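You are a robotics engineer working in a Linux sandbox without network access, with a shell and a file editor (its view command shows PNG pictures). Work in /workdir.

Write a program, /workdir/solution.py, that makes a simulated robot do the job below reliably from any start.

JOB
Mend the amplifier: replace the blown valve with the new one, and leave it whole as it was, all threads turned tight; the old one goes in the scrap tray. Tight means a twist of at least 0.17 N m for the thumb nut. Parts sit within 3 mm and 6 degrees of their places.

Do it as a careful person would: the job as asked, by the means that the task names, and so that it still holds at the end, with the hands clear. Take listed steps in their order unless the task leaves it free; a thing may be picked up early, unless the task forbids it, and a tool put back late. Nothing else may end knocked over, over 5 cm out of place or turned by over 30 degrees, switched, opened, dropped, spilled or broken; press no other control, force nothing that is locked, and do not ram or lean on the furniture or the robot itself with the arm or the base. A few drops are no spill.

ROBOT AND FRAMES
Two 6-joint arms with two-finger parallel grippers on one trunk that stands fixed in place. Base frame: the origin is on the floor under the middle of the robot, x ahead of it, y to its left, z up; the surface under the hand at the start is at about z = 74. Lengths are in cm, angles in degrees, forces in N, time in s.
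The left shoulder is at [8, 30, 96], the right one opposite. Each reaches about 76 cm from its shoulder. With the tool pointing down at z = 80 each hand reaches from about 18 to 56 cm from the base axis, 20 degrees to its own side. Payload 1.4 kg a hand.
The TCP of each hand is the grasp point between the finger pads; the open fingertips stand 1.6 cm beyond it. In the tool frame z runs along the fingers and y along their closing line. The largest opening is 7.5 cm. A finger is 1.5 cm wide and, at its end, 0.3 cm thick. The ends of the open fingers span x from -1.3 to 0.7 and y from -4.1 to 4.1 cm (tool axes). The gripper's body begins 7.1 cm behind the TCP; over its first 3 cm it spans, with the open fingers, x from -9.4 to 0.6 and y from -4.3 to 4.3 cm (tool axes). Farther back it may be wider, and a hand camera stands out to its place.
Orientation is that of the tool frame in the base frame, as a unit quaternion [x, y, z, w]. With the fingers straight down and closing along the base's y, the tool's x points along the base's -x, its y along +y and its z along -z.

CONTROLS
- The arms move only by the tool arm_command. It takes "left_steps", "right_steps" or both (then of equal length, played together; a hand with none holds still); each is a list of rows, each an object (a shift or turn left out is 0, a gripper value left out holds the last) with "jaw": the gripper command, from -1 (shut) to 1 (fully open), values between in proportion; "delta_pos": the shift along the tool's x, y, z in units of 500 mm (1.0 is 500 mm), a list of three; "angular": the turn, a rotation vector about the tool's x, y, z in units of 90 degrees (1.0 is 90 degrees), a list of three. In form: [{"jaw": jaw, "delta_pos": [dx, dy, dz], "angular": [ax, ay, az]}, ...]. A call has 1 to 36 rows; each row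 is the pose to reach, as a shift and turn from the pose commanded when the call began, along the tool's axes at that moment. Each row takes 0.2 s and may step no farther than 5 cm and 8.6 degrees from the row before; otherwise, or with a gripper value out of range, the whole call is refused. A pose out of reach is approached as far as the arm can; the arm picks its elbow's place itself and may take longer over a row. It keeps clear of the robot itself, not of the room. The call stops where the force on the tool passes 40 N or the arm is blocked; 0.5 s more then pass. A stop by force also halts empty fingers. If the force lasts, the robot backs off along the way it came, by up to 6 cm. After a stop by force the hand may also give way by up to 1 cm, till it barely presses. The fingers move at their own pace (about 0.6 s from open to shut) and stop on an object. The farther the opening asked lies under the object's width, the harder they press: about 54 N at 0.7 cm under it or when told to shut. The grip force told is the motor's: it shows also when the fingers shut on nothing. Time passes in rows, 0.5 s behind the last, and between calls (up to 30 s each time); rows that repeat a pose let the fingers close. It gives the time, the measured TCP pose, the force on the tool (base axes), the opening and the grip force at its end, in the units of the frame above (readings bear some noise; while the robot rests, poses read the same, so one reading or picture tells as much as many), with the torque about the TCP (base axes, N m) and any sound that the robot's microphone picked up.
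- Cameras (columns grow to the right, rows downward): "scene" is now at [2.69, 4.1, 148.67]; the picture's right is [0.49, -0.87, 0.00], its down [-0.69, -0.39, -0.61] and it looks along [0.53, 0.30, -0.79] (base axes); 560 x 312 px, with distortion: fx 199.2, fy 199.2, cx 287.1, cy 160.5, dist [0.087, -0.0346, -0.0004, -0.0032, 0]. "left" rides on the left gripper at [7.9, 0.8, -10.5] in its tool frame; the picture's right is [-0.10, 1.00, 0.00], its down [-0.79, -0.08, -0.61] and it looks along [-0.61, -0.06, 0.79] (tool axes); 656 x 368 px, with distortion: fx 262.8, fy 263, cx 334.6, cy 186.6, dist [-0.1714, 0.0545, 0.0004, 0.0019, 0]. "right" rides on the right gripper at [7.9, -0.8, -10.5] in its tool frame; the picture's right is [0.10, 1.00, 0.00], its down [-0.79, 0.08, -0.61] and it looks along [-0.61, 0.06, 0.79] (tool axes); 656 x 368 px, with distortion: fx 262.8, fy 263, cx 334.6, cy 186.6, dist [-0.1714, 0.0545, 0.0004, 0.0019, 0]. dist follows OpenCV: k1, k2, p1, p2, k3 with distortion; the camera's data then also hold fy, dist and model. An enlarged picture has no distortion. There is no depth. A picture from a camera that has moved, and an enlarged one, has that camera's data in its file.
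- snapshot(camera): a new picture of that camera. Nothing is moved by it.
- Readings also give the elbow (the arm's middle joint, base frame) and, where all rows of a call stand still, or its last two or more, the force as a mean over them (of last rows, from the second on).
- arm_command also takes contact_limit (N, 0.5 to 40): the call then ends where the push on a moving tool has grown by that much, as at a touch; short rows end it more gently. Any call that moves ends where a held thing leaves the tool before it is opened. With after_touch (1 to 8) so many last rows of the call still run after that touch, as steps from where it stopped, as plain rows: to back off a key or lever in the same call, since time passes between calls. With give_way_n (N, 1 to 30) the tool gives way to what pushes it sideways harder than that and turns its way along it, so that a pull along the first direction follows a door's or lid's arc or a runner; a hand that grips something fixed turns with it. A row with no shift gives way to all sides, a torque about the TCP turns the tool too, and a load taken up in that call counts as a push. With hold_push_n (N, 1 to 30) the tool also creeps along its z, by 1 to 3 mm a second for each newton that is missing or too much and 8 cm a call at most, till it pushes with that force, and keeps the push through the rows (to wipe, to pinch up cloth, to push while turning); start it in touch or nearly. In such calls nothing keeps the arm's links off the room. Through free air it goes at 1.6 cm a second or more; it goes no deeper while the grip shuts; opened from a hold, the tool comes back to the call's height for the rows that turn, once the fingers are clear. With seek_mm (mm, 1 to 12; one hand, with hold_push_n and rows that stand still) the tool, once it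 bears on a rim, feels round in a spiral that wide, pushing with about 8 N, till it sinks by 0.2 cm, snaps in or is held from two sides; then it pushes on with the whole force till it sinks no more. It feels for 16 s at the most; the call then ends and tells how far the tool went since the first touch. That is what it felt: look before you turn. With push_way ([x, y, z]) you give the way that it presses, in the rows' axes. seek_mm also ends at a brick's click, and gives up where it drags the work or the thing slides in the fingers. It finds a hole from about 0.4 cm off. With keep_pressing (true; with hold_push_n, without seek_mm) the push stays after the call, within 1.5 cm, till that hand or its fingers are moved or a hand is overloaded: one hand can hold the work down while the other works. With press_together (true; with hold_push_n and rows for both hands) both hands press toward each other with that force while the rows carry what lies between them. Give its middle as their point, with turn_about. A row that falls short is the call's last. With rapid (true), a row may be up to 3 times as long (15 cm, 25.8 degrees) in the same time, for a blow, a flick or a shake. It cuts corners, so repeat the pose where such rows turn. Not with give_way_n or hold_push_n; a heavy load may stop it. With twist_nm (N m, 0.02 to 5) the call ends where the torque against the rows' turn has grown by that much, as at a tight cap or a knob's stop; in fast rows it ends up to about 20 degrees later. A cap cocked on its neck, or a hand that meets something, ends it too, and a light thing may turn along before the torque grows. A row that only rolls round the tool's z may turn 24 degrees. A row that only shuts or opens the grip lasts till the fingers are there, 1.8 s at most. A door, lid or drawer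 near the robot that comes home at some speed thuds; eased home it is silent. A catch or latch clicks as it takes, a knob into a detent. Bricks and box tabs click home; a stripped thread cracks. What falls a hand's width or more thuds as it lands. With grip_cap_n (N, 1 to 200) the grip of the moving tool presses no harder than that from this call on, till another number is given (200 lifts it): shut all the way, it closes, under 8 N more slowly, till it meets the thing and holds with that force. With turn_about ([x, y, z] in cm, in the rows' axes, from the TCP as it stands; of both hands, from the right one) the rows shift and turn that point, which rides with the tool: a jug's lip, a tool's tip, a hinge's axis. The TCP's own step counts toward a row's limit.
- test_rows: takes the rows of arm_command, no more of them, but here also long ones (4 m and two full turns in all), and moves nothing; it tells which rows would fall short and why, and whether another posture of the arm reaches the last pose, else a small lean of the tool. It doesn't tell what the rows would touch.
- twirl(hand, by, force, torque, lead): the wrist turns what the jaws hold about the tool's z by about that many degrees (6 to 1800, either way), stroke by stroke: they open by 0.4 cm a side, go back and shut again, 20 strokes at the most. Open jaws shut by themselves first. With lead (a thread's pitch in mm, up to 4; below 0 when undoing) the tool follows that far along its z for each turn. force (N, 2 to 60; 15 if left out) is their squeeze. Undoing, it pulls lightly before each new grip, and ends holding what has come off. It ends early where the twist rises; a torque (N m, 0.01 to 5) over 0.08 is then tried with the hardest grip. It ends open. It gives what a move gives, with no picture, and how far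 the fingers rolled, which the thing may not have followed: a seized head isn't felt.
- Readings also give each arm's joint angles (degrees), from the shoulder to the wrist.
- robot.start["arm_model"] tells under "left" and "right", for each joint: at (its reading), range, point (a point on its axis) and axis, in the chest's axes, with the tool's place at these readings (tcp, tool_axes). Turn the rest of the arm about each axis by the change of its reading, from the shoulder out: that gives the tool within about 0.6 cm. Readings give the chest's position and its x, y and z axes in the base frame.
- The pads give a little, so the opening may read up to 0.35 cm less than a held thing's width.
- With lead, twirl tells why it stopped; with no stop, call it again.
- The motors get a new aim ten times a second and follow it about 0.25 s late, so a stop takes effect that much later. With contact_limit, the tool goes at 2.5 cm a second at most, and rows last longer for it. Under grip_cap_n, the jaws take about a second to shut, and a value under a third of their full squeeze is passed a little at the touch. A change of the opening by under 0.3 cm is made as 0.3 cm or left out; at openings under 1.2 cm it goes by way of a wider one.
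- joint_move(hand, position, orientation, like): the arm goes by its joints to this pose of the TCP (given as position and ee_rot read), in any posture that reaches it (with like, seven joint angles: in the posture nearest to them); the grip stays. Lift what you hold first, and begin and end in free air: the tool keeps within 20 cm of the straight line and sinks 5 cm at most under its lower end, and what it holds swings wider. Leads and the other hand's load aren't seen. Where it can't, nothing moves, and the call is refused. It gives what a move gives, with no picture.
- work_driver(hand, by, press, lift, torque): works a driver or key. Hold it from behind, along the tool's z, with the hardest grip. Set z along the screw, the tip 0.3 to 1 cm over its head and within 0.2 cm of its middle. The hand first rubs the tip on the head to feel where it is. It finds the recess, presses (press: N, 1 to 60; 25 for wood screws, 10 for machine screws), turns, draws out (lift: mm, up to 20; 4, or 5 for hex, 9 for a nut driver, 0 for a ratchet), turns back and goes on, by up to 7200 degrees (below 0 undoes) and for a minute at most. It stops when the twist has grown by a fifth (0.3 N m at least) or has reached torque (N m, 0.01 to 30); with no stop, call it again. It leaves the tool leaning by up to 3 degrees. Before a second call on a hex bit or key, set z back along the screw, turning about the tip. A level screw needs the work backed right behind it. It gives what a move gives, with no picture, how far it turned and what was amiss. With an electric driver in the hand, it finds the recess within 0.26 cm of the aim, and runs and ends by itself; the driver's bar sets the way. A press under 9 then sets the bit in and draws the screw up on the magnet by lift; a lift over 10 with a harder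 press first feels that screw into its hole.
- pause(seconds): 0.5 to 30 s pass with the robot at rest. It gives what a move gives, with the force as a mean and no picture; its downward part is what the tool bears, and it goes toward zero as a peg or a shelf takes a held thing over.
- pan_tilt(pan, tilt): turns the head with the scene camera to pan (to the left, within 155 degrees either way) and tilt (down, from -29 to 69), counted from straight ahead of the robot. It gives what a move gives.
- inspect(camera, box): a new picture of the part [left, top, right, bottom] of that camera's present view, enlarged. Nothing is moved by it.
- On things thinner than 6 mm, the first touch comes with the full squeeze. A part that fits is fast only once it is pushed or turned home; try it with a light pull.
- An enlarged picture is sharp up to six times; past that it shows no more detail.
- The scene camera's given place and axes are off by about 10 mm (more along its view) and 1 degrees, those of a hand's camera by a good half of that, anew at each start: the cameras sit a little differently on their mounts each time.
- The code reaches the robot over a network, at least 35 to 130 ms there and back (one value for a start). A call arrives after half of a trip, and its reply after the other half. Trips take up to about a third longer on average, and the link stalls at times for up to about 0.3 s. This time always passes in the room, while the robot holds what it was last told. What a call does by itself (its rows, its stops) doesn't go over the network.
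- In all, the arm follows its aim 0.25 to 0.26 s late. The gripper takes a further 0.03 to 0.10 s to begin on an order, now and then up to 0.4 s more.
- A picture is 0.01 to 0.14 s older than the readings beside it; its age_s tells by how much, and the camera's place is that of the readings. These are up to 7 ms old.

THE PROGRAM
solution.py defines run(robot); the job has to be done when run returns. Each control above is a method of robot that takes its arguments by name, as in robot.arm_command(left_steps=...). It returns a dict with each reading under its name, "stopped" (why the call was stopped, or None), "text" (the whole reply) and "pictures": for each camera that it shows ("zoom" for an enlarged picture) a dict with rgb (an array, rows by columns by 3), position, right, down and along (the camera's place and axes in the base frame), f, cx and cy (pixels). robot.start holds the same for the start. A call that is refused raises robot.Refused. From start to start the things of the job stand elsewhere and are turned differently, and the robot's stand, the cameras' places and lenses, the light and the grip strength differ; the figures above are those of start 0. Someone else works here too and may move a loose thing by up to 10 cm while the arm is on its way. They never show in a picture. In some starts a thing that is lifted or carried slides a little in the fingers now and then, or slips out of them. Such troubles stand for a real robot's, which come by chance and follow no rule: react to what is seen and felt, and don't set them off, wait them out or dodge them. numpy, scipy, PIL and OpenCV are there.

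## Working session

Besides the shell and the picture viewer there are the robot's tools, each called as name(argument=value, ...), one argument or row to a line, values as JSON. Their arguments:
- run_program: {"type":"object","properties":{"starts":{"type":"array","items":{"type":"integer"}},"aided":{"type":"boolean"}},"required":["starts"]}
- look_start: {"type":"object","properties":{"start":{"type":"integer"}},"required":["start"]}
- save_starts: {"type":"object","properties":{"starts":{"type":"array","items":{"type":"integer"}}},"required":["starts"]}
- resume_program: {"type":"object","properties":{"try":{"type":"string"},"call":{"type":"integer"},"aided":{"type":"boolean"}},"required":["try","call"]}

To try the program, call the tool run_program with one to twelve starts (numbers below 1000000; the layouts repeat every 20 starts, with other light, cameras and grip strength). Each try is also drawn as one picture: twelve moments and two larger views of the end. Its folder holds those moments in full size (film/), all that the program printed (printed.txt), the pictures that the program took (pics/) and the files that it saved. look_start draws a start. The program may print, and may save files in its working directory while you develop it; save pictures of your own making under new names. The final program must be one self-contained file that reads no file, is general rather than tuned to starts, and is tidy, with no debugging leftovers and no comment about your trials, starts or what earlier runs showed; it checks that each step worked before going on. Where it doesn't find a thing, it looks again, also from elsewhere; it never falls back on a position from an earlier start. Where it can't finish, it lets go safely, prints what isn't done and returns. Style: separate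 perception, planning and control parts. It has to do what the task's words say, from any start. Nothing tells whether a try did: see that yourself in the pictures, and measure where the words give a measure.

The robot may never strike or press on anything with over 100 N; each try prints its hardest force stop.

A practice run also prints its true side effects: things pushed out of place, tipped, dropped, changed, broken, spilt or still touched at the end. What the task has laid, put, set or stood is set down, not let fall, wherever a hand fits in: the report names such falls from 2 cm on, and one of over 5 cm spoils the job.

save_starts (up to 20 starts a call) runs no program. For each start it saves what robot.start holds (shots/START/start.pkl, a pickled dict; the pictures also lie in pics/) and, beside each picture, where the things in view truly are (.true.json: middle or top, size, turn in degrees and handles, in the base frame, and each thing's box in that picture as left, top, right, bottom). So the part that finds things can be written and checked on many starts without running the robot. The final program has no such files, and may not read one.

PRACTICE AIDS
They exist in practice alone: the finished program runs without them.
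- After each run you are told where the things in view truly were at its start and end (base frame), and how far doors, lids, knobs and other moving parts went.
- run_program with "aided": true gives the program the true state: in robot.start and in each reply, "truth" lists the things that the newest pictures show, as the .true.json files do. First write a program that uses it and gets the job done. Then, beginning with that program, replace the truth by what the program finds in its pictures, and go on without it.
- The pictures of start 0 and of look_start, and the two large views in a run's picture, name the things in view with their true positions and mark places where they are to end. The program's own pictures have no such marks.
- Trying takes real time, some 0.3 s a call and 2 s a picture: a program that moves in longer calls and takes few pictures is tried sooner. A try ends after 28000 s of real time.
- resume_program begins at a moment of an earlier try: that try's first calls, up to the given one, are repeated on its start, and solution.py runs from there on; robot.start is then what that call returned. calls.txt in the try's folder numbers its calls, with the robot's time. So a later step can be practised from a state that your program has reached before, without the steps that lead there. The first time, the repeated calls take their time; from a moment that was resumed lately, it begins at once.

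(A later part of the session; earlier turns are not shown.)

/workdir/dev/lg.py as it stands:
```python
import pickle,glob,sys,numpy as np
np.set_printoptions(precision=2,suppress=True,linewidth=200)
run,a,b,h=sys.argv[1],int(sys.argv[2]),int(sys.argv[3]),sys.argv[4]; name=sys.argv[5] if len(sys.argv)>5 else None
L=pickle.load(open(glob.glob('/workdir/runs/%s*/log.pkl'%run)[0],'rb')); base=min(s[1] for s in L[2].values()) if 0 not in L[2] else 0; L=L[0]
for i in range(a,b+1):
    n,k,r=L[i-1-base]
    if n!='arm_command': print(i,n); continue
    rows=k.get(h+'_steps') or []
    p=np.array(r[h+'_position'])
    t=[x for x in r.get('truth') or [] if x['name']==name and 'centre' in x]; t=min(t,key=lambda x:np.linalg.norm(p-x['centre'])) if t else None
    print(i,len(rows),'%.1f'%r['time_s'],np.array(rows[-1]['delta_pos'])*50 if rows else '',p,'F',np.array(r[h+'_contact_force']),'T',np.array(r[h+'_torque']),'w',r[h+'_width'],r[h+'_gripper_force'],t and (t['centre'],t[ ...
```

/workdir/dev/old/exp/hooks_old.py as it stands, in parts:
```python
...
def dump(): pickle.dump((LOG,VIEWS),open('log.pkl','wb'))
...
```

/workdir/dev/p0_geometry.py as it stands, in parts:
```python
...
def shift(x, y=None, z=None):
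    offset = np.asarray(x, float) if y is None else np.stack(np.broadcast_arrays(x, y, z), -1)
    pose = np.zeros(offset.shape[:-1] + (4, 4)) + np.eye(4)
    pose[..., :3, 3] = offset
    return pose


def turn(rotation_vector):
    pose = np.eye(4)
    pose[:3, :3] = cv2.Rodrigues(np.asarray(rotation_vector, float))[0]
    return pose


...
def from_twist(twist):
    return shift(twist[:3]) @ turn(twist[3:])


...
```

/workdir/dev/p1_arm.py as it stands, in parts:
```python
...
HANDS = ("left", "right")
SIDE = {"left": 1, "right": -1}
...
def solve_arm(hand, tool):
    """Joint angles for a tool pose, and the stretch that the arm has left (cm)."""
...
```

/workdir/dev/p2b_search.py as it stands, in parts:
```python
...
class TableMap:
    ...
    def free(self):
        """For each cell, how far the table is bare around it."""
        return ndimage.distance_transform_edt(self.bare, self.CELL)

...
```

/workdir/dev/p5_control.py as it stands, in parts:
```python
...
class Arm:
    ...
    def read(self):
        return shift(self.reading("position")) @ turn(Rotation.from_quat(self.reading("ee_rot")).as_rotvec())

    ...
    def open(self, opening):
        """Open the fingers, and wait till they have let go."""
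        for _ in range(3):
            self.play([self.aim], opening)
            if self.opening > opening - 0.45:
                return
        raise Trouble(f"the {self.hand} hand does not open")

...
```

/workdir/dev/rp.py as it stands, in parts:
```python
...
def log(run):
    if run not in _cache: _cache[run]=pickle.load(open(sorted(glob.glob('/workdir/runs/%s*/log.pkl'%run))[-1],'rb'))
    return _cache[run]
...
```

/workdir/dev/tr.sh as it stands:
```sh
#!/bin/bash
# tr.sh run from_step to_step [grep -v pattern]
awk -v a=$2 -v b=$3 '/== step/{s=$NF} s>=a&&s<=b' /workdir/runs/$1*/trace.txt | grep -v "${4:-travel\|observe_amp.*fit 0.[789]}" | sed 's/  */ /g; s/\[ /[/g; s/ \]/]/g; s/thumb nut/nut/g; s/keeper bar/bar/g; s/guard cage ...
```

```bash
cd /workdir/dev; cat > fr.py <<'EOF'
exec(open('/workdir/dev/rp.py').read())
def series(run,hand):
    L,V,S=log(run); out=[]; aim=None
    def rd(r): return shift(np.array(r[hand+'_position']))@turn(Rotation.from_quat(r[hand+'_ee_rot']).as_rotvec())
    def jt(r):
        q,side=np.array(r[hand+'_joint angles']),SIDE[hand]
        return np.array([-side*q[0],q[1],q[3],q[4],side*(q[5]-90),-side*q[6]])
    first=True
    for i,(n,k,r) in enumerate(L):
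        if hand+'_position' not in r: continue
        if aim is None:
            aim=rd(r); continue
        if n=='arm_command' and k.get(hand+'_steps'):
            row=k[hand+'_steps'][-1]
            aim=aim@from_twist(np.r_[np.array(row['delta_pos'])*50,np.array(row['angular'])*np.pi/2])
            if r['stopped'] or 'out of reach' in r['text']: aim=rd(r)
            out.append((i+1,solve_arm(hand,aim)[0],solve_arm(hand,rd(r))[0],len(k[hand+'_steps']),np.array(r[hand+'_contact_force']),r[hand+'_gripper_force']))
    return out
if __name__=='__main__':
    np.set_printoptions(precision=2,suppress=True,linewidth=200)
    s=series(sys.argv[1],sys.argv[2]); a,b=int(sys.argv[3]),int(sys.argv[4])
    for p,c in zip(s,s[1:]):
        if a<=c[0]<=b: print(c[0],c[3],'dAim',c[1]-p[1],'dq',c[2]-p[2],'res',c[1]-c[2],'F',c[4])
EOF
OMP_NUM_THREADS=1 python3 fr.py 031_start48 left 279 324
```

```text
280 30 dAim [ 56.5    4.6   -5.01  46.67 -48.28 112.39] dq [ 56.46   3.86  -4.47  46.54 -48.62 111.72] res [ 0.19  0.61  0.2  -0.06 -0.28  0.47] F [-3.  -0.1 -1. ]
283 1 dAim [ 1.74 -0.93  1.42 -0.78 -3.66  1.3 ] dq [ 1.73 -0.6   1.91 -1.01 -3.64  1.17] res [ 0.21  0.27 -0.29  0.17 -0.3   0.6 ] F [10.6  0.7  2.9]
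284 4 dAim [-0.01  0.53  3.14 -3.69  0.07  0.01] dq [ 0.15  0.15  2.43 -3.19  0.1   0.12] res [ 0.05  0.65  0.41 -0.33 -0.33  0.49] F [-0.1 -0.6  0.4]
285 3 dAim [-0.01  0.61  2.34 -2.96  0.02  0.  ] dq [-0.09  0.32  2.61 -3.19 -0.03  0.02] res [ 0.13  0.95  0.14 -0.1  -0.28  0.47] F [0.3 0.7 0.6]
286 3 dAim [-0.    0.76  2.15 -2.92  0.02  0.  ] dq [ 0.01  0.86  2.3  -2.99 -0.04  0.04] res [ 0.12  0.85 -0.01 -0.03 -0.23  0.43] F [0.8 0.1 0.5]
287 3 dAim [-0.    0.79  1.74 -2.54  0.01  0.  ] dq [-0.1   0.9   1.7  -2.7   0.11 -0.11] res [ 0.21  0.74  0.04  0.13 -0.33  0.55] F [ 0.  -0.2  0.7]
289 1 dAim [-0.01  0.03 -0.02 -0.03 -0.16 -0.15] dq [-0.04  0.21  0.02  0.01 -0.12  0.09] res [ 0.24  0.55  0.    0.09 -0.37  0.31] F [-3.1 -0.1 -0.1]
290 5 dAim [-0.    1.03  1.81 -2.83  0.03  0.01] dq [ 0.2   0.54  0.58 -1.29 -0.14 -0.1 ] res [ 0.04  1.04  1.23 -1.45 -0.2   0.42] F [-0.2  0.4  8.1]
291 3 dAim [-0.17 -1.24 -1.1   2.28  0.05 -0.16] dq [-0.18 -0.16  0.05  0.5  -0.    0.05] res [ 0.05 -0.04  0.08  0.33 -0.16  0.21] F [-2.8 -0.9 -1.5]
292 1 dAim [-0.04 -0.37 -0.16  0.42 -0.11  0.12] dq [-0.03 -0.02 -0.09  0.43 -0.06  0.02] res [ 0.05 -0.39  0.01  0.32 -0.2   0.32] F [ 0.7  0.4 -1.9]
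293 1 dAim [-0.01 -0.35 -0.08  0.03 -0.04  0.12] dq [-0.   -0.33 -0.26  0.27 -0.11  0.26] res [ 0.04 -0.41  0.19  0.07 -0.12  0.17] F [ 0.1 -0.5 -1.4]
294 5 dAim [-0.    1.05  1.79 -2.85  0.02  0.01] dq [-0.03  0.19  1.13 -1.66  0.33  0.03] res [ 0.07  0.46  0.85 -1.11 -0.43  0.16] F [5.6 2.6 2.8]
295 3 dAim [-0.14 -0.21 -2.69  2.86  0.03 -0.14] dq [-0.04 -0.04 -1.92  1.76  0.05 -0.23] res [-0.04  0.29  0.09 -0.01 -0.45  0.24] F [-2.2 -1.3 -1.3]
296 1 dAim [-0.08  0.57  0.06 -0.29 -0.21 -0.05] dq [-0.27 -0.    0.28 -0.61 -0.01 -0.16] res [ 0.14  0.86 -0.14  0.31 -0.65  0.36] F [-5.8  1.   0. ]
297 1 dAim [ 0.16  0.57 -0.2   0.26 -0.19  0.1 ] dq [ 0.07  0.8  -0.14  0.26 -0.11  0.06] res [ 0.23  0.63 -0.2   0.31 -0.73  0.4 ] F [ 6.8  0.9 -0.9]
298 1 dAim [ 0.1  -0.16 -0.07  0.03 -0.08  0.06] dq [ 0.15  0.07 -0.01  0.02 -0.69  0.19] res [ 0.18  0.4  -0.26  0.32 -0.12  0.27] F [-0.8 -0.2 -0.4]
299 1 dAim [-0.04 -0.22 -0.06  0.01  0.55 -0.11] dq [ 0.1  -0.13  0.05 -0.2   0.23 -0.1 ] res [ 0.04  0.31 -0.37  0.54  0.21  0.27] F [8.3 0.1 0.5]
300 6 dAim [-0.    1.06  1.77 -2.83  0.   -0.  ] dq [ 0.05  0.13  0.13 -0.47 -0.13 -0.09] res [-0.01  1.24  1.28 -1.83  0.34  0.36] F [ 2.8 -0.2  8.9]
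301 3 dAim [ 0.77 -1.86 -0.96  3.05 -0.07  0.81] dq [ 0.55 -0.61  0.16  0.68  0.1   0.59] res [ 0.21 -0.01  0.16  0.55  0.17  0.57] F [ 3.5 -0.6 -2.2]
302 1 dAim [ 0.03 -0.4   0.37  0.2   0.32  0.26] dq [ 0.03 -0.5   0.43  0.4   0.19  0.19] res [0.22 0.08 0.11 0.35 0.31 0.64] F [ 3.3 -0.9  0.3]
303 1 dAim [ 0.    0.04 -0.01 -0.16  0.16  0.1 ] dq [-0.05 -0.02  0.05  0.03  0.41  0.34] res [0.27 0.15 0.05 0.17 0.06 0.4 ] F [ 4.7  0.6 -0.2]
304 1 dAim [ 0.04  0.06 -0.05 -0.18 -0.2  -0.2 ] dq [ 0.12  0.01  0.09 -0.14 -0.16 -0.15] res [ 0.19  0.19 -0.09  0.13  0.01  0.35] F [-5.1 -1.  -1.2]
305 1 dAim [-0.07  0.05 -0.13 -0.05 -0.05 -0.07] dq [-0.03  0.08 -0.36  0.23  0.1   0.06] res [ 0.15  0.16  0.14 -0.15 -0.14  0.22] F [-4.2 -1.  -1.7]
306 6 dAim [ 0.    1.06  1.79 -2.85 -0.    0.  ] dq [-0.02  0.04  1.13 -2.01 -0.03  0.07] res [ 0.17  1.18  0.8  -0.99 -0.12  0.15] F [ 1.8 -0.3  5.8]
307 3 dAim [-0.87 -1.05 -1.77  2.56  0.09 -0.9 ] dq [-0.63 -0.13 -0.4   1.31  0.04 -0.66] res [-0.07  0.25 -0.58  0.27 -0.06 -0.09] F [ 6.7  0.3 -1.8]
308 1 dAim [-0.24  0.06 -0.46  0.12 -0.07 -0.39] dq [-0.32  0.01 -0.76  0.27 -0.05 -0.41] res [ 0.02  0.31 -0.28  0.11 -0.08 -0.08] F [-0.9  0.8 -0.9]
309 1 dAim [ 0.06  0.05  0.22 -0.13 -0.01 -0.03] dq [ 0.27  0.02  0.07 -0.   -0.1  -0.14] res [-0.19  0.34 -0.13 -0.01  0.01  0.03] F [-6.7 -1.3 -1.6]
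310 1 dAim [-0.19  0.03  0.16 -0.12  0.08  0.1 ] dq [-0.37 -0.05  0.21 -0.53  0.   -0.27] res [-0.01  0.42 -0.17  0.39  0.09  0.4 ] F [3.8 1.1 0.2]
311 1 dAim [ 0.14  0.08 -0.03  0.35  0.09  0.35] dq [ 0.2   0.1  -0.15  0.37  0.09  0.52] res [-0.07  0.4  -0.05  0.38  0.09  0.23] F [ 2.6 -0.7 -1.3]
312 6 dAim [-0.    1.06  1.79 -2.85  0.    0.  ] dq [-0.08  0.03  1.   -1.26 -0.11 -0.12] res [ 0.01  1.42  0.73 -1.2   0.21  0.36] F [2.7 0.4 5.9]
313 3 dAim [ 0.58 -1.37 -1.37  2.92 -0.06  0.61] dq [ 0.41  0.01 -0.3   1.33  0.12  0.52] res [ 0.18  0.05 -0.33  0.39  0.03  0.44] F [-1.6 -0.8 -2.4]
314 1 dAim [ 0.19 -0.33 -0.14  0.03 -0.05  0.07] dq [ 0.01 -0.29 -0.13  0.27  0.01  0.05] res [ 0.36  0.01 -0.35  0.15 -0.03  0.47] F [ 1.6 -1.  -1.2]
315 1 dAim [ 0.18 -0.07 -0.03 -0.21 -0.06  0.03] dq [ 0.3   0.07 -0.38  0.15 -0.06  0.27] res [ 0.24 -0.12  0.01 -0.21 -0.03  0.23] F [ 0.9 -0.7  0.1]
316 6 dAim [-0.    1.06  1.79 -2.85  0.    0.  ] dq [ 0.01  0.21  0.87 -1.98  0.09  0.02] res [ 0.23  0.73  0.93 -1.09 -0.12  0.2 ] F [ 1.2 -0.9  6.8]
317 3 dAim [-0.15 -1.2  -1.54  2.69  0.02 -0.15] dq [-0.11 -0.16 -0.25  1.38 -0.01 -0.11] res [ 0.2  -0.31 -0.36  0.23 -0.09  0.17] F [ 0.6  0.1 -1.4]
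318 1 dAim [-0.13 -0.29 -0.01  0.05 -0.05 -0.27] dq [-0.12 -0.32 -0.31  0.2  -0.06 -0.36] res [ 0.19 -0.28 -0.07  0.08 -0.08  0.26] F [ 0.9 -0.3 -1.8]
319 1 dAim [-0.02  0.    0.26 -0.13  0.01  0.05] dq [ 0.03 -0.02 -0.04  0.07 -0.    0.03] res [ 0.14 -0.26  0.24 -0.13 -0.07  0.28] F [ 3.   0.6 -0.7]
320 1 dAim [-0.05  0.02  0.3  -0.2   0.01  0.03] dq [-0.09 -0.09  0.48 -0.58  0.04 -0.12] res [ 0.18 -0.15  0.06  0.25 -0.1   0.42] F [ 1.9  0.  -0.5]
321 1 dAim [ 0.03  0.1  -0.13  0.32 -0.03  0.13] dq [ 0.08 -0.07  0.08  0.17 -0.05  0.01] res [ 0.14  0.02 -0.14  0.41 -0.08  0.55] F [ 2.4  0.8 -0.7]
322 6 dAim [-0.    1.07  1.79 -2.85  0.   -0.  ] dq [ 0.01  0.43  1.43 -2.43  0.04  0.01] res [ 0.13  0.66  0.22 -0.01 -0.13  0.53] F [0.4 0.5 1. ]
323 4 dAim [-0.    0.65  0.91 -1.56  0.    0.  ] dq [-0.06  0.6   0.52 -1.04  0.07 -0.04] res [ 0.18  0.7   0.61 -0.52 -0.19  0.57] F [1.2 0.4 2.1]
324 1 dAim [-0.09 -0.33 -0.36  0.39  0.18 -0.48] dq [-0.03 -0.05 -0.02  0.06  0.   -0.03] res [ 0.12  0.43  0.26 -0.19 -0.02  0.13] F [-1.8 -0.3 -0.5]
```

```bash
cd /workdir; grep -l "seek_mm" -r dev --include=*.py | head; grep -l "seek" runs/*/calls.txt 2>/dev/null | head; ls dev; ls runs/031_start48; head -c 600 runs/031_start48/calls.txt
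```

```text
dev/old/exp/ex.py
D1.pkl
DF.pkl
body.py
bundle.py
dbg.py
e1.py
ed.py
f1.py
fr.py
hooks.py
k153.pkl
ld.py
lg.py
lib0.py
mk.py
nut2.py
nutset.py
old
p0_geometry.py
p1_arm.py
p2_fit.py
p2b_search.py
p3_models.py
p4_calib.py
p5_control.py
p6_world.py
p7_plan.py
p8_skills.py
pl1.py
pl2.py
pl2b.py
pl3.py
poses5.pkl
rect.py
rp.py
slips.py
sm.py
st1.py
st2.py
st3.py
st4.py
st5.py
st6.py
survey.pkl
t.py
tr.sh
v1.py
v2.py
x_body.py
x_drop.py
x_twist.py
calls.txt
film
film.png
log.pkl
pics
printed.txt
solution.py
trace.txt
1 1.4 s arm_command
2 1.4 s inspect
3 2.9 s arm_command
4 2.9 s inspect
5 5.1 s arm_command
6 6.6 s arm_command
7 6.6 s inspect
8 8.0 s arm_command
9 8.1 s inspect
10 10.3 s arm_command
11 11.7 s pan_tilt
12 11.7 s snapshot
13 11.8 s inspect
14 18.8 s inspect
15 20.9 s pan_tilt
16 20.9 s snapshot
17 21.0 s inspect
18 23.9 s arm_command
19 24.0 s inspect
20 27.1 s arm_command
21 27.2 s inspect
22 31.8 s arm_command
23 31.8 s inspect
24 34.8 s arm_command
25 41.1 s arm_command
26 41.2 s inspect
27 43.2 s arm_command
28 43.3 s inspect
29 44.8 s arm_command
30 44.9 s inspect
31 50.7 s arm_command
```

```bash
cd /workdir; grep -n "seek" dev/old/exp/ex.py | head; for d in runs/0[01]*; do if grep -q "seek_mm" $d/solution.py 2>/dev/null; then echo -n "$d "; fi; done; echo; grep -l "seek" runs/*/printed.txt | head
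```

```text
78:def seek(a,push=15,mm=5,rows=3):
80:    a.play([a.aim]*rows,hold_push_n=push,push_way=way,**(dict(seek_mm=mm) if mm else {}))
81:    print('  seek %.1fs dz %.2f'%(a.rig.readings['time_s']-t,a.pose[2,3]-z),st(a),[l for l in extra(LOG[-1][2]) if 'allow a turn' not in l])
runs/013_start0 runs/014_start0 runs/015_start0 runs/016_start21 runs/016_start22 runs/016_start23 runs/016_start24 runs/016_start25 runs/016_start26 runs/016_start27 runs/016_start28 runs/016_start29 runs/016_start30 runs/017_start30 runs/017_start31 runs/017_start32 runs/017_start33 runs/017_start34 runs/017_start35 runs/017_start36 runs/017_start37 runs/017_start38 runs/017_start39 runs/017_start40 runs/018_start0 runs/019_start0 
runs/013_start0/printed.txt
```

```bash
cd /workdir/dev; cat > fr2.py <<'EOF'
__name__='x'; exec(open('fr.py').read())
np.set_printoptions(precision=2,suppress=True,linewidth=200)
runs=[d.split('/')[-1] for d in sorted(glob.glob('/workdir/runs/026*')+glob.glob('/workdir/runs/031*')+glob.glob('/workdir/runs/023*'))]
import pickle
out={}
for run in runs:
    for hand in HANDS:
        s=series(run,hand); out[run,hand]=s
    _cache.clear()
pickle.dump(out,open('fr.pkl','wb'))
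for (run,hand),s in out.items():
    if len(s)<60: continue
    A=np.array([c[1] for c in s]); Q=np.array([c[2] for c in s]); G=np.array([c[5] for c in s])
    dq=np.diff(Q,axis=0); r=(A-Q)[1:]; free=(G[1:]<4)&(G[:-1]<4)&(np.array([c[3] for c in s])[1:]<8)&(np.abs(r).max(1)<2.5)
    up=np.array([np.median(r[free&(dq[:,j]>0.6),j]) for j in range(6)]); dn=np.array([np.median(r[free&(dq[:,j]<-0.6),j]) for j in range(6)])
    su=np.array([1.48*np.median(np.abs(r[free&(dq[:,j]>0.6),j]-up[j])) for j in range(6)])
    print(run,hand[0],free.sum(),'half',(up-dn)/2,'mid',(up+dn)/2,'sd',su)
EOF
OMP_NUM_THREADS=1 python3 fr2.py 2>&1 | grep -v Warn | grep -v "return\|ret ="
```

```text
023_start10 r 208 half [-0.14  0.36  0.21  0.15  0.46   nan] mid [ 0.19  0.   -0.01 -0.09 -0.49   nan] sd [0.19 0.18 0.3  0.28 0.51  nan]
023_start3 l 72 half [ nan 0.43 0.21 0.3  0.64 0.36] mid [  nan -0.11  0.02  0.06 -0.63 -0.09] sd [ nan 0.29 0.1  0.18 0.23 0.  ]
023_start6 l 109 half [0.07 0.26 0.25 0.26 0.49 0.05] mid [-0.03 -0.11  0.27 -0.26 -0.72  0.29] sd [0.1  0.21 0.32 0.41 0.19 0.  ]
023_start7 l 194 half [0.12 0.26 0.14 0.15 0.08 0.1 ] mid [-0.05  0.36 -0.04 -0.19 -0.04 -0.01] sd [0.21 0.52 0.44 0.59 0.23 0.17]
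026_start25 l 120 half [0.18 0.38 0.19 0.21 0.14 0.38] mid [-0.18 -0.35  0.24 -0.29  0.11  0.03] sd [0.09 0.19 0.28 0.28 0.36 0.51]
026_start31 l 156 half [0.   0.2  0.14 0.16 0.16 0.11] mid [-0.09 -0.07  0.19 -0.26  0.23 -0.08] sd [0.15 0.3  0.34 0.3  0.15 0.23]
026_start31 r 6 half [ nan 0.48  nan 0.2   nan  nan] mid [ nan 0.26  nan 0.29  nan  nan] sd [0.07 0.12  nan 0.14  nan 0.06]
026_start38 l 126 half [0.17 0.35 0.1  0.09 0.18 0.08] mid [-0.18  0.01  0.02 -0.19  0.28 -0.05] sd [0.07 0.36 0.29 0.4  0.13 0.26]
026_start40 l 125 half [ nan 0.36 0.22 0.17 0.21 0.21] mid [  nan -0.    0.02 -0.01 -0.05  0.19] sd [0.09 0.19 0.29 0.31 0.36 0.27]
031_start42 l 113 half [ nan 0.48 0.18 0.26 0.02 0.49] mid [  nan -0.34  0.08 -0.23  0.1   0.09] sd [0.21 0.25 0.19 0.21 0.27 0.56]
031_start44 l 15 half [-0.14  0.27  0.4   0.37  0.16  0.27] mid [-0.42 -0.29  0.06 -0.14  0.44  0.04] sd [0.21 0.02 0.24 0.   0.   0.22]
031_start44 r 123 half [0.1  0.05 0.07 0.2  0.13 0.12] mid [ 0.03  0.33 -0.22  0.   -0.04  0.15] sd [0.06 0.23 0.57 0.65 0.   0.17]
031_start48 l 122 half [ nan 0.28 0.3  0.24 0.25 0.22] mid [  nan  0.43  0.07 -0.11 -0.05  0.09] sd [0.08 0.41 0.51 0.43 0.46 0.29]
031_start54 l 55 half [ nan 0.32 0.3  0.33  nan  nan] mid [  nan -0.22 -0.09 -0.55   nan   nan] sd [ nan 0.23 0.35 0.18 0.    nan]
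031_start54 r 30 half [  nan  0.52 -0.01  0.07  0.24  0.2 ] mid [  nan -0.17  0.09 -0.03  0.08 -0.13] sd [0.07 0.16 0.2  0.16 0.09 0.  ]
```

```bash
cd /workdir/dev; W=170 ./tr.sh 031_start44 7 7 | grep -v "transfer\|fit_resting\|close" | head -90; W=170 ./tr.sh 026_start31 7 7 | grep "missed\|lower\|sight_load\|mate"; W=170 ./tr.sh 026_start40 7 7 | grep "missed\|lower\|sight_load\|mate"
```

```text
 305 437.5 == step 7
 305 437.5 fit_part(new)
 305 437.5 bring(new, ., None)
 305 437.5 grasp(new, r37, @[47.1 -34.8 75.7])
 307 442.2 sight(new, right) -> new at [43.42 -35.67 75.48] err [1.02 0.43 -0.12] tilt 92.1/92 
 312 447.5 -> True new at [43.42 -35.67 75.48] err [1.02 0.53 -0.12] tilt 92.1/92 
 312 447.5 lift(right, new)
 314 450.0 -> new at [43.17 -35.58 79.53] err [1.07 0.62 -0.07] tilt 91.4/91 
 314 450.0 hand_over(new, r37, l1)
 315 450.0 fit_gripped(view315, new, 0.25, 2.50) -> fit 0.92/112 
 315 450.0 sight_load(right, new) -> new at [43.22 -35.64 79.41] err [1.12 0.56 -0.19] tilt 91.0/91 
 328 478.8 mate(left, new, @[47.2 -8.3 79.4])
 331 482.8 fit_gripped(view331, new, 0.25, 2.50) -> fit 0.81/120 
 331 482.8 sight_load(left, new) -> new at [46.78 -8.35 91.01] err [0.48 0.75 -0.09] tilt 4.2/3 
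 336 489.0 lower (1.75,2.35) -> [0.14 0.02 1.9] F [-0.3 -0.4 0.1] [([46.6, -9.1, 85.3], 1)]
 343 494.5 missed([0. 0.], [-0.47 0.42]) -> None 
 349 500.4 missed([0. 0.], [-0.25 0.36]) -> None 
 355 506.3 missed([0. -0.08], [-0.04 -0.05]) -> None 
 360 511.4 missed([0.25 0.17], [-0.28 0.86]) -> None 
 366 517.4 missed([0.25 -0.17], [0.09 0.07]) -> None 
 369 521.2 missed([-0.33 -0.08], [-0.78 0.54]) -> None 
 375 527.3 missed([-0.08 -0.33], [-0.5 0.16]) -> None 
 381 533.2 missed([0.17 0.33], [-0.3 0.97]) -> None 
 387 539.3 missed([0.17 -0.33], [-0.06 -0.08]) -> None 
 393 545.3 missed([0.42 0.], [-0.01 0.67]) -> None 
 396 549.0 missed([-0.33 -0.25], [-0.8 0.28]) -> None 
 402 555.2 missed([0.17 0.33], [-0.22 0.84]) -> None 
 406 559.7 missed([0.33 -0.25], [0.16 -0.06]) -> None 
 412 565.7 missed([-0.17 -0.42], [-0.56 0.16]) -> None 
 418 571.6 !! TROUBLE the new does not go on
 418 571.6 recover(new)
 418 571.6 back_off()
 420 574.5 survey((amplifier), ())
 429 586.1 fit_part(new)
 429 586.1 bring(new, ., None)
 429 586.1 mate(left, new, @[47.1 -8.2 79.4])
 433 596.3 fit_gripped(view433, new, 0.25, 2.50) -> fit 0.74/112 
 433 596.3 fit_gripped(view433, new, 0.80, 12) -> fit 0.75/113 
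 433 596.3 sight_load(left, new) -> new at [46.35 -8.09 90.88] err [0.15 0.81 0.08] tilt 0.5/1 
 438 602.9 lower (1.75,2.35) -> [0.18 0.12 1.85] F [-0.1 0. 1.] [([46.8, -9.2, 85.1], 1)]
 445 608.6 missed([0. 0.], [-0.54 0.68]) -> None 
 451 614.6 missed([0. 0.], [-0.52 0.61]) -> None 
 457 620.6 missed([0. 0.], [-0.44 0.61]) -> None 
 463 626.6 missed([0. -0.17], [-0.41 0.34]) -> None 
 469 632.5 missed([0.08 0.17], [-0.55 0.95]) -> None 
 475 638.6 missed([-0.25 -0.08], [-0.45 0.24]) -> None 
 478 642.3 missed([0.25 -0.08], [0. 0.36]) -> None 
 484 648.5 missed([-0.08 -0.25], [-0.32 0.17]) -> None 
 488 652.9 missed([0.33 0.], [-0.08 0.6]) -> None 
 494 658.8 missed([0.08 -0.33], [-0.28 0.21]) -> None 
 497 662.4 missed([0.33 0.17], [-0.07 0.7]) -> None 
 503 668.5 missed([-0.25 -0.25], [-0.6 0.17]) -> None 
 506 672.2 missed([0.25 -0.25], [0.41 -0.16]) -> None 
 511 677.2 missed([-0.25 -0.25], [-0.95 0.52]) -> None 
 518 684.6 lower (-0.60,0.68) -> [0.44 -0.13 0.38] F [-0.1 1.1 2.6] [([46.6, -9.0, 83.6], 0)]
 519 685.6 -> new at [47.07 -8.12 83.42] err [0.47 0.78 -0.18] tilt 0.0/0 
 522 688.6 release(left, new, amplifier) -> new at [47.07 -8.12 83.42] err [0.47 0.78 -0.18] tilt 0.0/0 
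 522 688.6 pressing(new) -> (r0,@[47.1 -8.1 79.4]) 
 522 688.6 grasp(new, r0, @[47.1 -8.1 79.4])
 532 705.2 -> True new at [47.05 -8.12 83.42] err [0.45 0.78 -0.18] tilt 0.0/0 
 532 705.2 press_home(right, new)
 534 708.2 push 12 moved [0.2 0.04 -0.14] [-0.11 -0.1 -0.12] F [1.3 0. 12.4]
 535 710.0 push 21 moved [0.57 0.44 -0.07] [-0.12 -0.2 -0.22] F [-1.4 -1.4 19.9]
 536 711.7 heard snap
 536 711.7 push 27 moved [0.83 0.84 -0.22] [-0.32 -0.33 -0.53] F [-1.5 0.2 24.6]
 537 713.5 push 0 moved [0.29 -0.05 -0.05] [-0.01 -0.02 -0.13] F [-0.2 0.3 -0.1]
 540 716.5 release(right, new, amplifier) -> new at [47.05 -8.12 83.42] err [0.45 0.88 -0.08] tilt 0.0/0 
 540 716.5 check_seated(right, new)
 542 716.5 fit_seated(view542, new) -> fit 0.90/140 
 286 445.3 sight_load(left, new) -> new at [47.34 48.76 80.88] err [-0.86 0.76 0.08] tilt 96.1/96 
 304 464.0 sight_load(left, new) -> new at [47.34 48.16 79.31] err [-0.96 0.76 -0.09] tilt 93.7/93 
 314 484.8 mate(right, new, @[40.9 8. 79.4])
 317 487.8 sight_load(right, new) -> new at [40.87 7.56 90.83] err [-0.53 0.26 -0.17] tilt 1.0/2 
 322 494.2 lower (1.75,2.35) -> [0.04 -0.24 2.] F [-0.4 -0.7 0.] [([41.1, 7.5, 85.5], 2)]
 329 500.0 missed([0. 0.], [-0.18 0.39]) -> None 
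 332 503.5 missed([0. -0.08], [-0.05 0.02]) -> None 
 335 507.2 missed([0.25 0.], [-0.08 0.67]) -> None 
 341 513.2 missed([-0.08 -0.25], [-0.34 0.2]) -> None 
 346 518.6 missed([0.25 0.17], [-0.01 0.78]) -> None 
 352 524.5 missed([0.17 -0.25], [-0.03 -0.11]) -> None 
 356 528.8 missed([0.17 0.25], [-0.27 1.14]) -> None 
 362 534.9 missed([-0.33 -0.17], [-0.77 0.6]) -> None 
 369 542.7 lower (-0.60,0.68) -> [0.1 0. 0.17] F [0.5 0.8 1.5] [([41.3, 7.4, 83.7], 2)]
 288 461.3 sight_load(left, new) -> new at [63.95 35.03 80.67] err [-0.35 0.73 -0.03] tilt 88.8/90 
 319 495.8 sight_load(left, new) -> new at [63.42 35.12 79.65] err [-1.18 0.92 -0.05] tilt 89.7/92 
 331 514.3 sight_load(right, new) -> new at [33.2 -11.57 98.8] err [-0.4 0.33 0.1] tilt 44.4/44 
 344 532.1 mate(left, new, @[43.2 13.5 79.4])
 347 535.8 sight_load(left, new) -> new at [43.07 13.53 90.99] err [-0.53 0.23 -0.01] tilt 4.2/2 
 352 541.7 lower (1.75,2.35) -> [0.01 -0.03 1.94] F [-0.1 -1. 0.1] [([43.7, 13.2, 85.6], 2)]
 359 547.5 missed([0. 0.], [0.1 0.2]) -> None 
 364 552.5 missed([-0.08 -0.08], [0.05 0.12]) -> None 
 370 558.2 missed([0.08 -0.25], [0.18 -0.27]) -> None 
 376 564.0 missed([-0.25 0.], [-0.17 0.18]) -> None 
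 382 569.8 lower (-0.60,0.68) -> [0. -0.18 0.52] F [1.4 0.3 0.3] [([43.6, 13.4, 84.2], 3)]
```

```bash
cd /workdir/dev; OMP_NUM_THREADS=1 python3 fr.py 031_start44 left 332 366; python3 lg.py 031_start44 332 349 left "new valve" | cut -c1-200
```

```text
332 1 dAim [ -0.15  -5.85  12.09 -10.46   1.54   0.26] dq [-0.15 -4.76 11.72 -9.71  0.87 -0.09] res [-0.05 -1.27  0.67 -0.97  0.79  0.16] F [ 6.  -7.3  1.5]
333 5 dAim [-0.    0.24  4.75 -4.92 -0.03  0.02] dq [ 0.04 -0.3   5.12 -5.35  0.1  -0.07] res [-0.1  -0.73  0.3  -0.54  0.66  0.25] F [ 4.8 -4.5  0.2]
334 4 dAim [-0.01  0.41  2.49 -2.87 -0.02  0.01] dq [ 0.01  0.06  2.64 -3.05 -0.11  0.16] res [-0.11 -0.38  0.14 -0.36  0.74  0.1 ] F [-2.8  2.7 -1.3]
335 4 dAim [-0.    0.58  2.2  -2.77 -0.02  0.01] dq [-0.05  0.42  1.6  -2.26  0.05  0.  ] res [-0.07 -0.21  0.74 -0.87  0.67  0.11] F [ 0.7 -0.2  0.6]
336 2 dAim [-0.01  0.34  0.97 -1.3  -0.01  0.01] dq [-0.01  0.4   0.83 -1.06  0.08 -0.12] res [-0.07 -0.27  0.88 -1.11  0.59  0.24] F [-0.3 -0.4  0.1]
338 1 dAim [-0.1  -0.38  0.63 -0.37  0.2  -0.17] dq [ 0.03 -0.15  0.69 -0.46 -0.11  0.1 ] res [-0.19 -0.5   0.82 -1.02  0.89 -0.02] F [ 1.8 -1.9  0.4]
339 1 dAim [-0.06 -0.21  0.38 -0.56  0.41 -0.14] dq [-0.06 -0.15  1.22 -1.27  0.37 -0.15] res [-0.2  -0.56 -0.02 -0.31  0.93 -0.02] F [ 1.3 -2.1 -0.2]
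340 1 dAim [-0.02 -0.07 -0.72  0.59  0.06 -0.01] dq [-0.22  0.07 -0.99  0.89  0.29 -0.1 ] res [ 0.01 -0.71  0.25 -0.61  0.7   0.07] F [ 5.7 -6.1 -1. ]
341 1 dAim [ 0.18 -0.14  0.17 -0.21 -0.22  0.09] dq [ 0.32 -0.09  0.02 -0.04 -0.06  0.05] res [-0.13 -0.75  0.4  -0.78  0.54  0.12] F [ 7.  -9.1 -0.2]
342 1 dAim [-0.11 -0.03  0.12 -0.17 -0.17  0.06] dq [-0.08  0.09 -0.12 -0.07 -0.32 -0.03] res [-0.16 -0.87  0.65 -0.87  0.68  0.21] F [ 4.6 -4.2  0.9]
343 5 dAim [ 0.01  0.8   1.8  -2.6  -0.02  0.02] dq [ 0.04  0.11  1.63 -3.08  0.22 -0.  ] res [-0.19 -0.18  0.82 -0.39  0.44  0.22] F [ 1.4 -2.9  1.7]
344 3 dAim [-0.02 -0.73 -1.66  2.39 -0.01 -0.  ] dq [ 0.05 -0.15 -0.59  2.32 -0.15  0.05] res [-0.25 -0.75 -0.25 -0.32  0.59  0.17] F [-1.6  1.7 -1.1]
345 1 dAim [-0.13 -0.02 -0.54  0.39  0.01  0.05] dq [-0.24  0.16 -1.43  0.86  0.34  0.1 ] res [-0.14 -0.93  0.63 -0.79  0.25  0.11] F [-3.   3.3 -1.9]
346 1 dAim [ 0.09 -0.15  0.71 -0.36 -0.31 -0.04] dq [ 0.23 -0.13  0.67 -0.38 -0.46 -0.09] res [-0.28 -0.95  0.67 -0.77  0.4   0.17] F [-3.1  1.9 -2. ]
347 1 dAim [-0.12 -0.04  0.12 -0.04  0.1   0.05] dq [-0.26 -0.03  0.24 -0.04  0.27  0.04] res [-0.14 -0.95  0.56 -0.76  0.23  0.17] F [ 4.6 -4.5  1.7]
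348 1 dAim [ 0.11  0.   -0.11  0.01 -0.15  0.02] dq [ 0.1  -0.01  0.09 -0.06 -0.21  0.03] res [-0.13 -0.94  0.36 -0.69  0.29  0.16] F [-0.1  0.9 -1.3]
349 6 dAim [ 0.01  0.82  1.81 -2.63 -0.01  0.01] dq [-0.02  0.14  0.92 -2.21  0.11 -0.  ] res [-0.1  -0.26  1.25 -1.11  0.18  0.18] F [ 1.2 -0.5  0.9]
350 3 dAim [ 0.04 -0.99 -1.52  2.5  -0.03  0.04] dq [ 0.02 -0.07 -0.59  2.06  0.02 -0.01] res [-0.07 -1.18  0.32 -0.67  0.13  0.23] F [-7.4  7.8 -3. ]
351 1 dAim [ 0.07 -0.21 -0.21  0.08 -0.11  0.06] dq [ 0.1  -0.4   0.19 -0.15 -0.09  0.02] res [-0.11 -0.99 -0.08 -0.44  0.11  0.27] F [ 0.9 -0.6 -0.9]
352 1 dAim [-0.03  0.17 -0.39  0.21 -0.03  0.04] dq [-0.1   0.26 -0.76  0.46 -0.07 -0.  ] res [-0.03 -1.08  0.29 -0.69  0.14  0.3 ] F [-5.6  5.4 -2.5]
353 1 dAim [ 0.07 -0.08  0.3  -0.2   0.01  0.04] dq [ 0.02 -0.03 -0.04  0.03  0.18 -0.04] res [ 0.02 -1.13  0.63 -0.93 -0.02  0.38] F [-0.7  0.2 -1.2]
354 1 dAim [ 0.05 -0.04  0.31 -0.21 -0.14  0.07] dq [ 0.22 -0.28  0.41 -0.32 -0.63  0.27] res [-0.15 -0.89  0.53 -0.82  0.47  0.18] F [ 2.5 -3.9 -1.1]
355 6 dAim [ 0.01  0.82  1.81 -2.63 -0.01  0.01] dq [ 0.01  0.13  1.54 -1.87  0.   -0.06] res [-0.15 -0.2   0.8  -1.59  0.45  0.26] F [ 1.1 -2.   2.3]
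356 3 dAim [-0.42 -0.59 -1.89  2.56  0.22 -0.36] dq [-0.25  0.02 -1.07  1.44  0.14 -0.03] res [-0.32 -0.8  -0.02 -0.47  0.54 -0.07] F [-4.2  6.8 -1.7]
357 1 dAim [-0.3   0.28 -0.54  0.38  0.49 -0.39] dq [-0.44 -0.03 -0.88  0.63  0.51 -0.69] res [-0.18 -0.49  0.33 -0.72  0.52  0.23] F [-5.3  6.3 -1.7]
358 1 dAim [ 0.1   0.33  0.24 -0.18  0.03  0.23] dq [ 0.07  0.09  0.15 -0.25 -0.08  0.16] res [-0.16 -0.25  0.42 -0.65  0.63  0.3 ] F [ 2.4 -1.7 -0.2]
359 1 dAim [0.03 0.23 0.13 0.04 0.1  0.08] dq [-0.    0.29  0.04  0.17  0.02  0.16] res [-0.13 -0.31  0.51 -0.77  0.71  0.22] F [ 6.7 -6.6  0.7]
360 6 dAim [ 0.01  0.83  1.79 -2.62 -0.01  0.01] dq [ 0.08  0.3   0.9  -3.01 -0.   -0.07] res [-0.2   0.23  1.4  -0.39  0.7   0.3 ] F [ 6.5 -8.4  1. ]
361 3 dAim [ 0.21 -1.59 -0.74  2.29 -0.12  0.19] dq [ 0.12 -0.37 -0.16  2.07 -0.05  0.16] res [-0.1  -1.    0.83 -0.17  0.63  0.32] F [ 1.4 -1.7 -1.1]
362 1 dAim [ 0.05 -0.64  0.38  0.44  0.01  0.03] dq [ 0.06 -0.63  0.72  0.15 -0.1   0.11] res [-0.1  -1.    0.49  0.12  0.75  0.24] F [ 3.2 -3.6  0.3]
363 1 dAim [ 0.   -0.07 -0.25  0.29  0.1  -0.06] dq [ 0.06  0.04 -0.09  0.72  0.06  0.06] res [-0.16 -1.11  0.32 -0.32  0.79  0.12] F [ 0.6  0.2 -1.7]
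364 1 dAim [-0.05 -0.11 -0.17 -0.36  0.05 -0.11] dq [ 0.04 -0.21 -0.16  0.12  0.36 -0.15] res [-0.24 -1.01  0.31 -0.79  0.48  0.15] F [-6.8  7.1 -2.1]
365 1 dAim [-0.08  0.09 -0.04 -0.46 -0.27  0.02] dq [-0.21 -0.01 -0.24 -0.06  0.06 -0.13] res [-0.11 -0.92  0.5  -1.19  0.14  0.3 ] F [-2.6  2.9 -1.7]
366 6 dAim [ 0.01  0.84  1.79 -2.63 -0.01  0.01] dq [-0.    0.19  1.52 -2.65 -0.06  0.03] res [-0.1  -0.27  0.77 -1.18  0.19  0.28] F [ 0.5 -0.7  0.6]
332 1 483.8 [-0.11  0.3   0.03] [45.9  -9.97 93.69] F [ 6.  -7.3  1.5] T [-0.01  0.14  0.  ] w 2.79 21.4 ([46.4, -8.9, 90.0], -37.0, 0)  
333 5 485.3 [1.42 0.07 1.79] [46.   -9.98 91.77] F [ 4.8 -4.5  0.2] T [0.   0.07 0.  ] w 2.79 21.5 ([46.5, -9.0, 88.1], -37.0, 1)  
334 4 486.7 [0.87 0.03 1.11] [ 46.03 -10.03  90.63] F [-2.8  2.7 -1.3] T [-0.06  0.01  0.  ] w 2.79 21.3 ([46.6, -9.0, 87.0], -37.0, 1)  
335 4 488.0 [0.86 0.03 1.11] [ 46.09 -10.14  89.66] F [ 0.7 -0.2  0.6] T [-0.03  0.03  0.  ] w 2.79 21.9 ([46.6, -9.1, 86.0], -37.0, 1)  
336 2 489.0 [0.42 0.01 0.54] [ 46.09 -10.13  88.97] F [-0.3 -0.4  0.1] T [ 0.04  0.03 -0.02] w 2.79 21.5 ([46.6, -9.1, 85.3], -37.0, 1)  
337 inspect
338 1 489.9 [ 0.06 -0.01 -0.1 ] [ 46.01 -10.04  88.76] F [ 1.8 -1.9  0.4] T [0.01 0.02 0.  ] w 2.79 21.0 ([46.5, -9.0, 85.1], -37.0, 1)  
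339 1 490.7 [-0.12  0.01 -0.02] [46.   -9.97 88.4 ] F [ 1.3 -2.1 -0.2] T [ 0.    0.01 -0.01] w 2.79 21.5 ([46.6, -8.9, 84.8], -37.0, 1)  
340 1 491.4 [-0.34 -0.07 -0.25] [ 45.97 -10.15  88.79] F [ 5.7 -6.1 -1. ] T [-0.03  0.05 -0.11] w 2.79 21.3 ([46.7, -8.9, 85.1], -37.0, 1)  
341 1 492.2 [-0.09  0.1  -0.01] [46.19 -9.95 88.87] F [ 7.  -9.1 -0.2] T [0.03 0.05 0.04] w 2.79 21.3 ([46.7, -8.9, 85.2], -37.0, 1)  
342 1 492.9 [ 0.06 -0.15 -0.01] [ 46.12 -10.13  88.87] F [ 4.6 -4.2  0.9] T [ 0.08  0.08 -0.03] w 2.79 21.3 ([46.8, -9.0, 85.2], -37.0, 2)  
343 5 494.5 [0.86 0.04 1.08] [ 46.46 -10.35  88.36] F [ 1.4 -2.9  1.7] T [ 0.09  0.09 -0.01] w 2.79 21.3 ([47.1, -9.3, 84.7], -37.0, 3)  
344 3 495.6 [-0.78 -0.06 -1.  ] [46.07 -9.92 88.41] F [-1.6  1.7 -1.1] T [ 0.   -0.04  0.01] w 2.79 21.8 ([46.7, -8.8, 84.7], -37.0, 1)  
345 1 496.4 [-0.21 -0.17 -0.19] [ 46.18 -10.23  89.  ] F [-3.   3.3 -1.9] T [-0.09  0.02 -0.03] w 2.79 21.2 ([46.9, -9.0, 85.4], -37.0, 2)  
346 1 497.1 [0.27 0.07 0.09] [ 46.15 -10.07  88.76] F [-3.1  1.9 -2. ] T [ 0.01 -0.12  0.01] w 2.79 21.9 ([46.8, -9.0, 85.1], -37.0, 2)  
347 1 497.9 [ 0.08 -0.06 -0.02] [ 45.96 -10.13  88.66] F [ 4.6 -4.5  1.7] T [ 0.03  0.03 -0.01] w 2.79 21.2 ([46.7, -8.9, 85.0], -37.0, 1)  
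348 1 498.6 [-0.09  0.04 -0.  ] [ 45.98 -10.09  88.62] F [-0.1  0.9 -1.3] T [-0.01 -0.03  0.  ] w 2.79 21.4 ([46.7, -8.9, 85.0], -37.0, 1)  
349 6 500.4 [0.86 0.06 1.1 ] [ 46.25 -10.37  88.35] F [ 1.2 -0.5  0.9] T [ 0.08  0.07 -0.06] w 2.79 21.1 ([47.0, -9.2, 84.7], -37.0, 3)  
```

```bash
cd /workdir/dev; W=170 ./tr.sh 031_start54 9 9 | head -24; n=$(grep -m1 "stopped" ../runs/031_start54/trace.txt | awk '{print $1}'); h=$(W=170 ./tr.sh 031_start54 9 9 | grep -m1 "sight(bar" | grep -o "left\|right"); python3 lg.py 031_start54 $((n-9)) $((n+1)) $h "keeper bar" | cut -c1-220; OMP_NUM_THREADS=1 python3 fr.py 031_start54 $h $((n-6)) $n
```

```text
 355 561.1 == step 9
 355 561.1 fit_part(bar)
 355 561.1 bring(bar, ., r23)
 355 561.1 transfer(bar, .) -> None 
 355 561.1 rescue(bar)
 355 561.1 rescue(bar) -> None 
 355 561.1 !! TROUBLE found no way to get at the bar
 355 561.1 recover(bar)
 355 561.1 back_off()
 358 567.5 survey((amplifier), ())
 365 570.3 fit_part(bar)
 365 570.3 bring(bar, ., r23)
 365 570.3 transfer(bar, .) -> None 
 365 570.3 rescue(bar)
 365 570.3 rescue(bar) -> None 
 365 570.3 !! TROUBLE found no way to get at the bar
 365 570.3 recover(bar)
 365 570.3 back_off()
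 367 573.1 survey((amplifier), ())
 374 576.0 fit_part(bar)
 374 576.0 bring(bar, ., r23)
 374 576.0 transfer(bar, .) -> None 
 374 576.0 rescue(bar)
 374 576.0 rescue(bar) -> None 
-9 snapshot
-8 inspect
-7 inspect
-6 pan_tilt
-5 snapshot
-4 inspectTraceback (most recent call last):
  File "/workdir/dev/lg.py", line 9, in <module>
    p=np.array(r[h+'_position'])
               ~^^^^^^^^^^^^^^^
KeyError: 'keeper bar_position'
Traceback (most recent call last):
  File "/workdir/dev/fr.py", line 21, in <module>
    s=series(sys.argv[1],sys.argv[2]); a,b=int(sys.argv[3]),int(sys.argv[4])
                                               ~~~~~~~~^^^
IndexError: list index out of range
```

```bash
cd /workdir/dev; grep -n "stopped\|TROUBLE" ../runs/031_start44/trace.txt | cut -c1-200 | head; W=170 ./tr.sh 031_start44 9 9 | head -16
```

```text
289: 418  571.6     !! TROUBLE the new valve does not go on
383: 591  778.0       !! stopped: stopped in row 1 (right hand): the force on the tool passed its limit at 51 N (the readings are from after the stop); the commanded pose is now the measured one
384: 591  778.0       !! TROUBLE the right arm was stopped (stopped in row 1 (right hand): the force on the tool passed its limit at 51 N (the readings are from after the stop); the commanded pose is 
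463: 672  887.8     !! TROUBLE the amplifier is not where it was
475: 684  907.6     !! TROUBLE the amplifier is not where it was
487: 696  927.4     !! TROUBLE the amplifier is not where it was
499: 708  947.9     !! TROUBLE the amplifier is not where it was
511: 720  967.6     !! TROUBLE the amplifier is not where it was
523: 732  987.4     !! TROUBLE the amplifier is not where it was
 582 766.9 == step 9
 582 766.9 fit_part(bar)
 582 766.9 bring(bar, ., r20)
 582 766.9 transfer(bar, .) -> r20 cost 4.4 
 582 766.9 grasp(bar, r20, @[26. -13.1 74.])
 584 771.5 fit_resting(view584, bar, @[26. -13.1 74.], 0.60, 4) -> fit 0.97/197 
 584 771.5 sight(bar, right) -> bar at [25.94 -13.11 74.36] err [0.34 0.89 -0.04] tilt 0.2/0 
 591 778.0 !! stopped: stopped in row 1 (right hand): the force on the tool passed its limit at 51 N (the readings are from after the stop); the commanded pose is now the
 591 778.0 !! TROUBLE the right arm was stopped (stopped in row 1 (right hand): the force on the tool passed its limit at 51 N (the readings are from after the stop); the
 591 778.0 recover(bar)
 591 778.0 back_off()
 594 785.7 survey((amplifier), ())
 601 788.0 fit_part(bar)
 601 788.0 bring(bar, ., r20)
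 601 788.0 transfer(bar, .) -> r20 cost 4.5 
 601 788.0 grasp(bar, r20, @[25.9 -13.1 74.])
```

```bash
cd /workdir/dev; python3 lg.py 031_start44 583 593 right "keeper bar" | cut -c1-200; OMP_NUM_THREADS=1 python3 fr.py 031_start44 right 585 591
```

```text
583 18 771.5 [24.11 -1.11  0.21] [ 25.92 -14.47  80.05] F [2.8 2.9 0.4] T [-0.04  0.13 -0.03] w 3.1 0.1 ([25.6, -14.0, 74.4], -121.0, 0)  
584 inspect
585 2 772.6 [0.76 0.02 1.86] [ 25.74 -14.55  78.08] F [-0.9 -0.6  2.8] T [-0.09  0.09  0.07] w 3.1 0.0 ([22.7, -15.0, 74.4], -121.0, 0)  
586 1 773.4 [ 0.12 -0.03  0.25] [ 25.54 -14.76  77.66] F [ 3.3  1.8 -1.2] T [ 0.05 -0.03  0.  ] w 3.1 0.1 ([22.7, -15.0, 74.4], -121.0, 0)  
587 1 774.1 [-0.24 -0.1  -0.04] [ 25.69 -14.65  77.65] F [-1.2  0.6 -0.8] T [ 0.05 -0.01  0.01] w 3.1 0.0 ([22.7, -15.0, 74.4], -121.0, 0)  
588 4 775.5 [ 0.79 -0.01  2.35] [ 25.84 -14.48  76.09] F [-4.8 -4.9 15.9] T [0.13 0.13 0.07] w 3.09 0.1 ([22.7, -15.0, 74.4], -121.0, 0)  
589 1 776.3 [0.37 0.04 0.61] [ 25.9  -14.54  76.07] F [-4.5 -3.1 29.4] T [0.13 0.43 0.12] w 3.1 0.0 ([22.7, -15.0, 74.4], -121.0, 0)  
590 1 777.1 [0.36 0.12 0.59] [ 25.7  -14.61  75.83] F [ -6.  -10.5  35.8] T [0.47 0.24 0.3 ] w 3.1 0.4 ([22.7, -15.0, 74.4], -121.0, 0)  
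591 1 778.0 [ 0.15 -0.01  0.42] [ 25.46 -14.65  76.14] F [ 1.1 -0.1  1.7] T [-0.03  0.08  0.01] w 3.1 0.1 ([22.7, -15.0, 74.4], -121.0, 0) stopped in row 1 (right hand): the force on the tool passed i
592 0 778.7  [ 25.72 -14.48  76.17] F [ 0.3 -0.1  3.7] T [-0.08  0.1  -0.02] w 3.1 0.0 ([22.7, -15.0, 74.4], -121.0, 0)  
593 11 781.5 [ -3.19   0.34 -10.34] [ 25.49 -14.68  86.46] F [ 2.3  2.8 -2.3] T [ 0.09 -0.08 -0.04] w 3.1 0.0 ([22.7, -15.0, 74.4], -121.0, 0)  
585 2 dAim [-0.11  4.34  1.57 -5.55  0.08 -0.05] dq [ 0.01  4.01  1.86 -5.65  0.15 -0.08] res [-0.13  0.85 -0.06 -0.42  0.05 -0.17] F [-0.9 -0.6  2.8]
586 1 dAim [-0.1   0.8  -0.09 -0.36  0.04 -0.14] dq [-0.02  1.06 -0.   -0.11 -0.12 -0.05] res [-0.21  0.58 -0.15 -0.66  0.21 -0.26] F [ 3.3  1.8 -1.2]
587 1 dAim [-0.08 -0.16 -0.09 -0.26  0.14 -0.1 ] dq [-0.05  0.05  0.06 -0.58  0.08 -0.06] res [-0.24  0.38 -0.3  -0.35  0.26 -0.29] F [-1.2  0.6 -0.8]
588 4 dAim [ 0.02  6.    1.4  -7.41 -0.01  0.02] dq [ 0.05  3.96  0.66 -4.87  0.07  0.07] res [-0.26  2.42  0.44 -2.89  0.18 -0.35] F [-4.8 -4.9 15.9]
589 1 dAim [-0.05  1.63  0.52 -2.01 -0.01 -0.08] dq [-0.21  0.07 -0.03 -0.04  0.02  0.05] res [-0.09  3.98  0.99 -4.86  0.15 -0.48] F [-4.5 -3.1 29.4]
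590 1 dAim [ 0.15  1.57  0.55 -1.99 -0.03 -0.12] dq [-0.37  0.52  0.19 -0.28  0.83 -0.28] res [ 0.43  5.03  1.35 -6.57 -0.71 -0.31] F [ -6.  -10.5  35.8]
591 1 dAim [-0.3  -5.68 -1.8   8.45  0.87  0.45] dq [ 0.12 -0.66 -0.45  1.88  0.16  0.14] res [0. 0. 0. 0. 0. 0.] F [ 1.1 -0.1  1.7]
```

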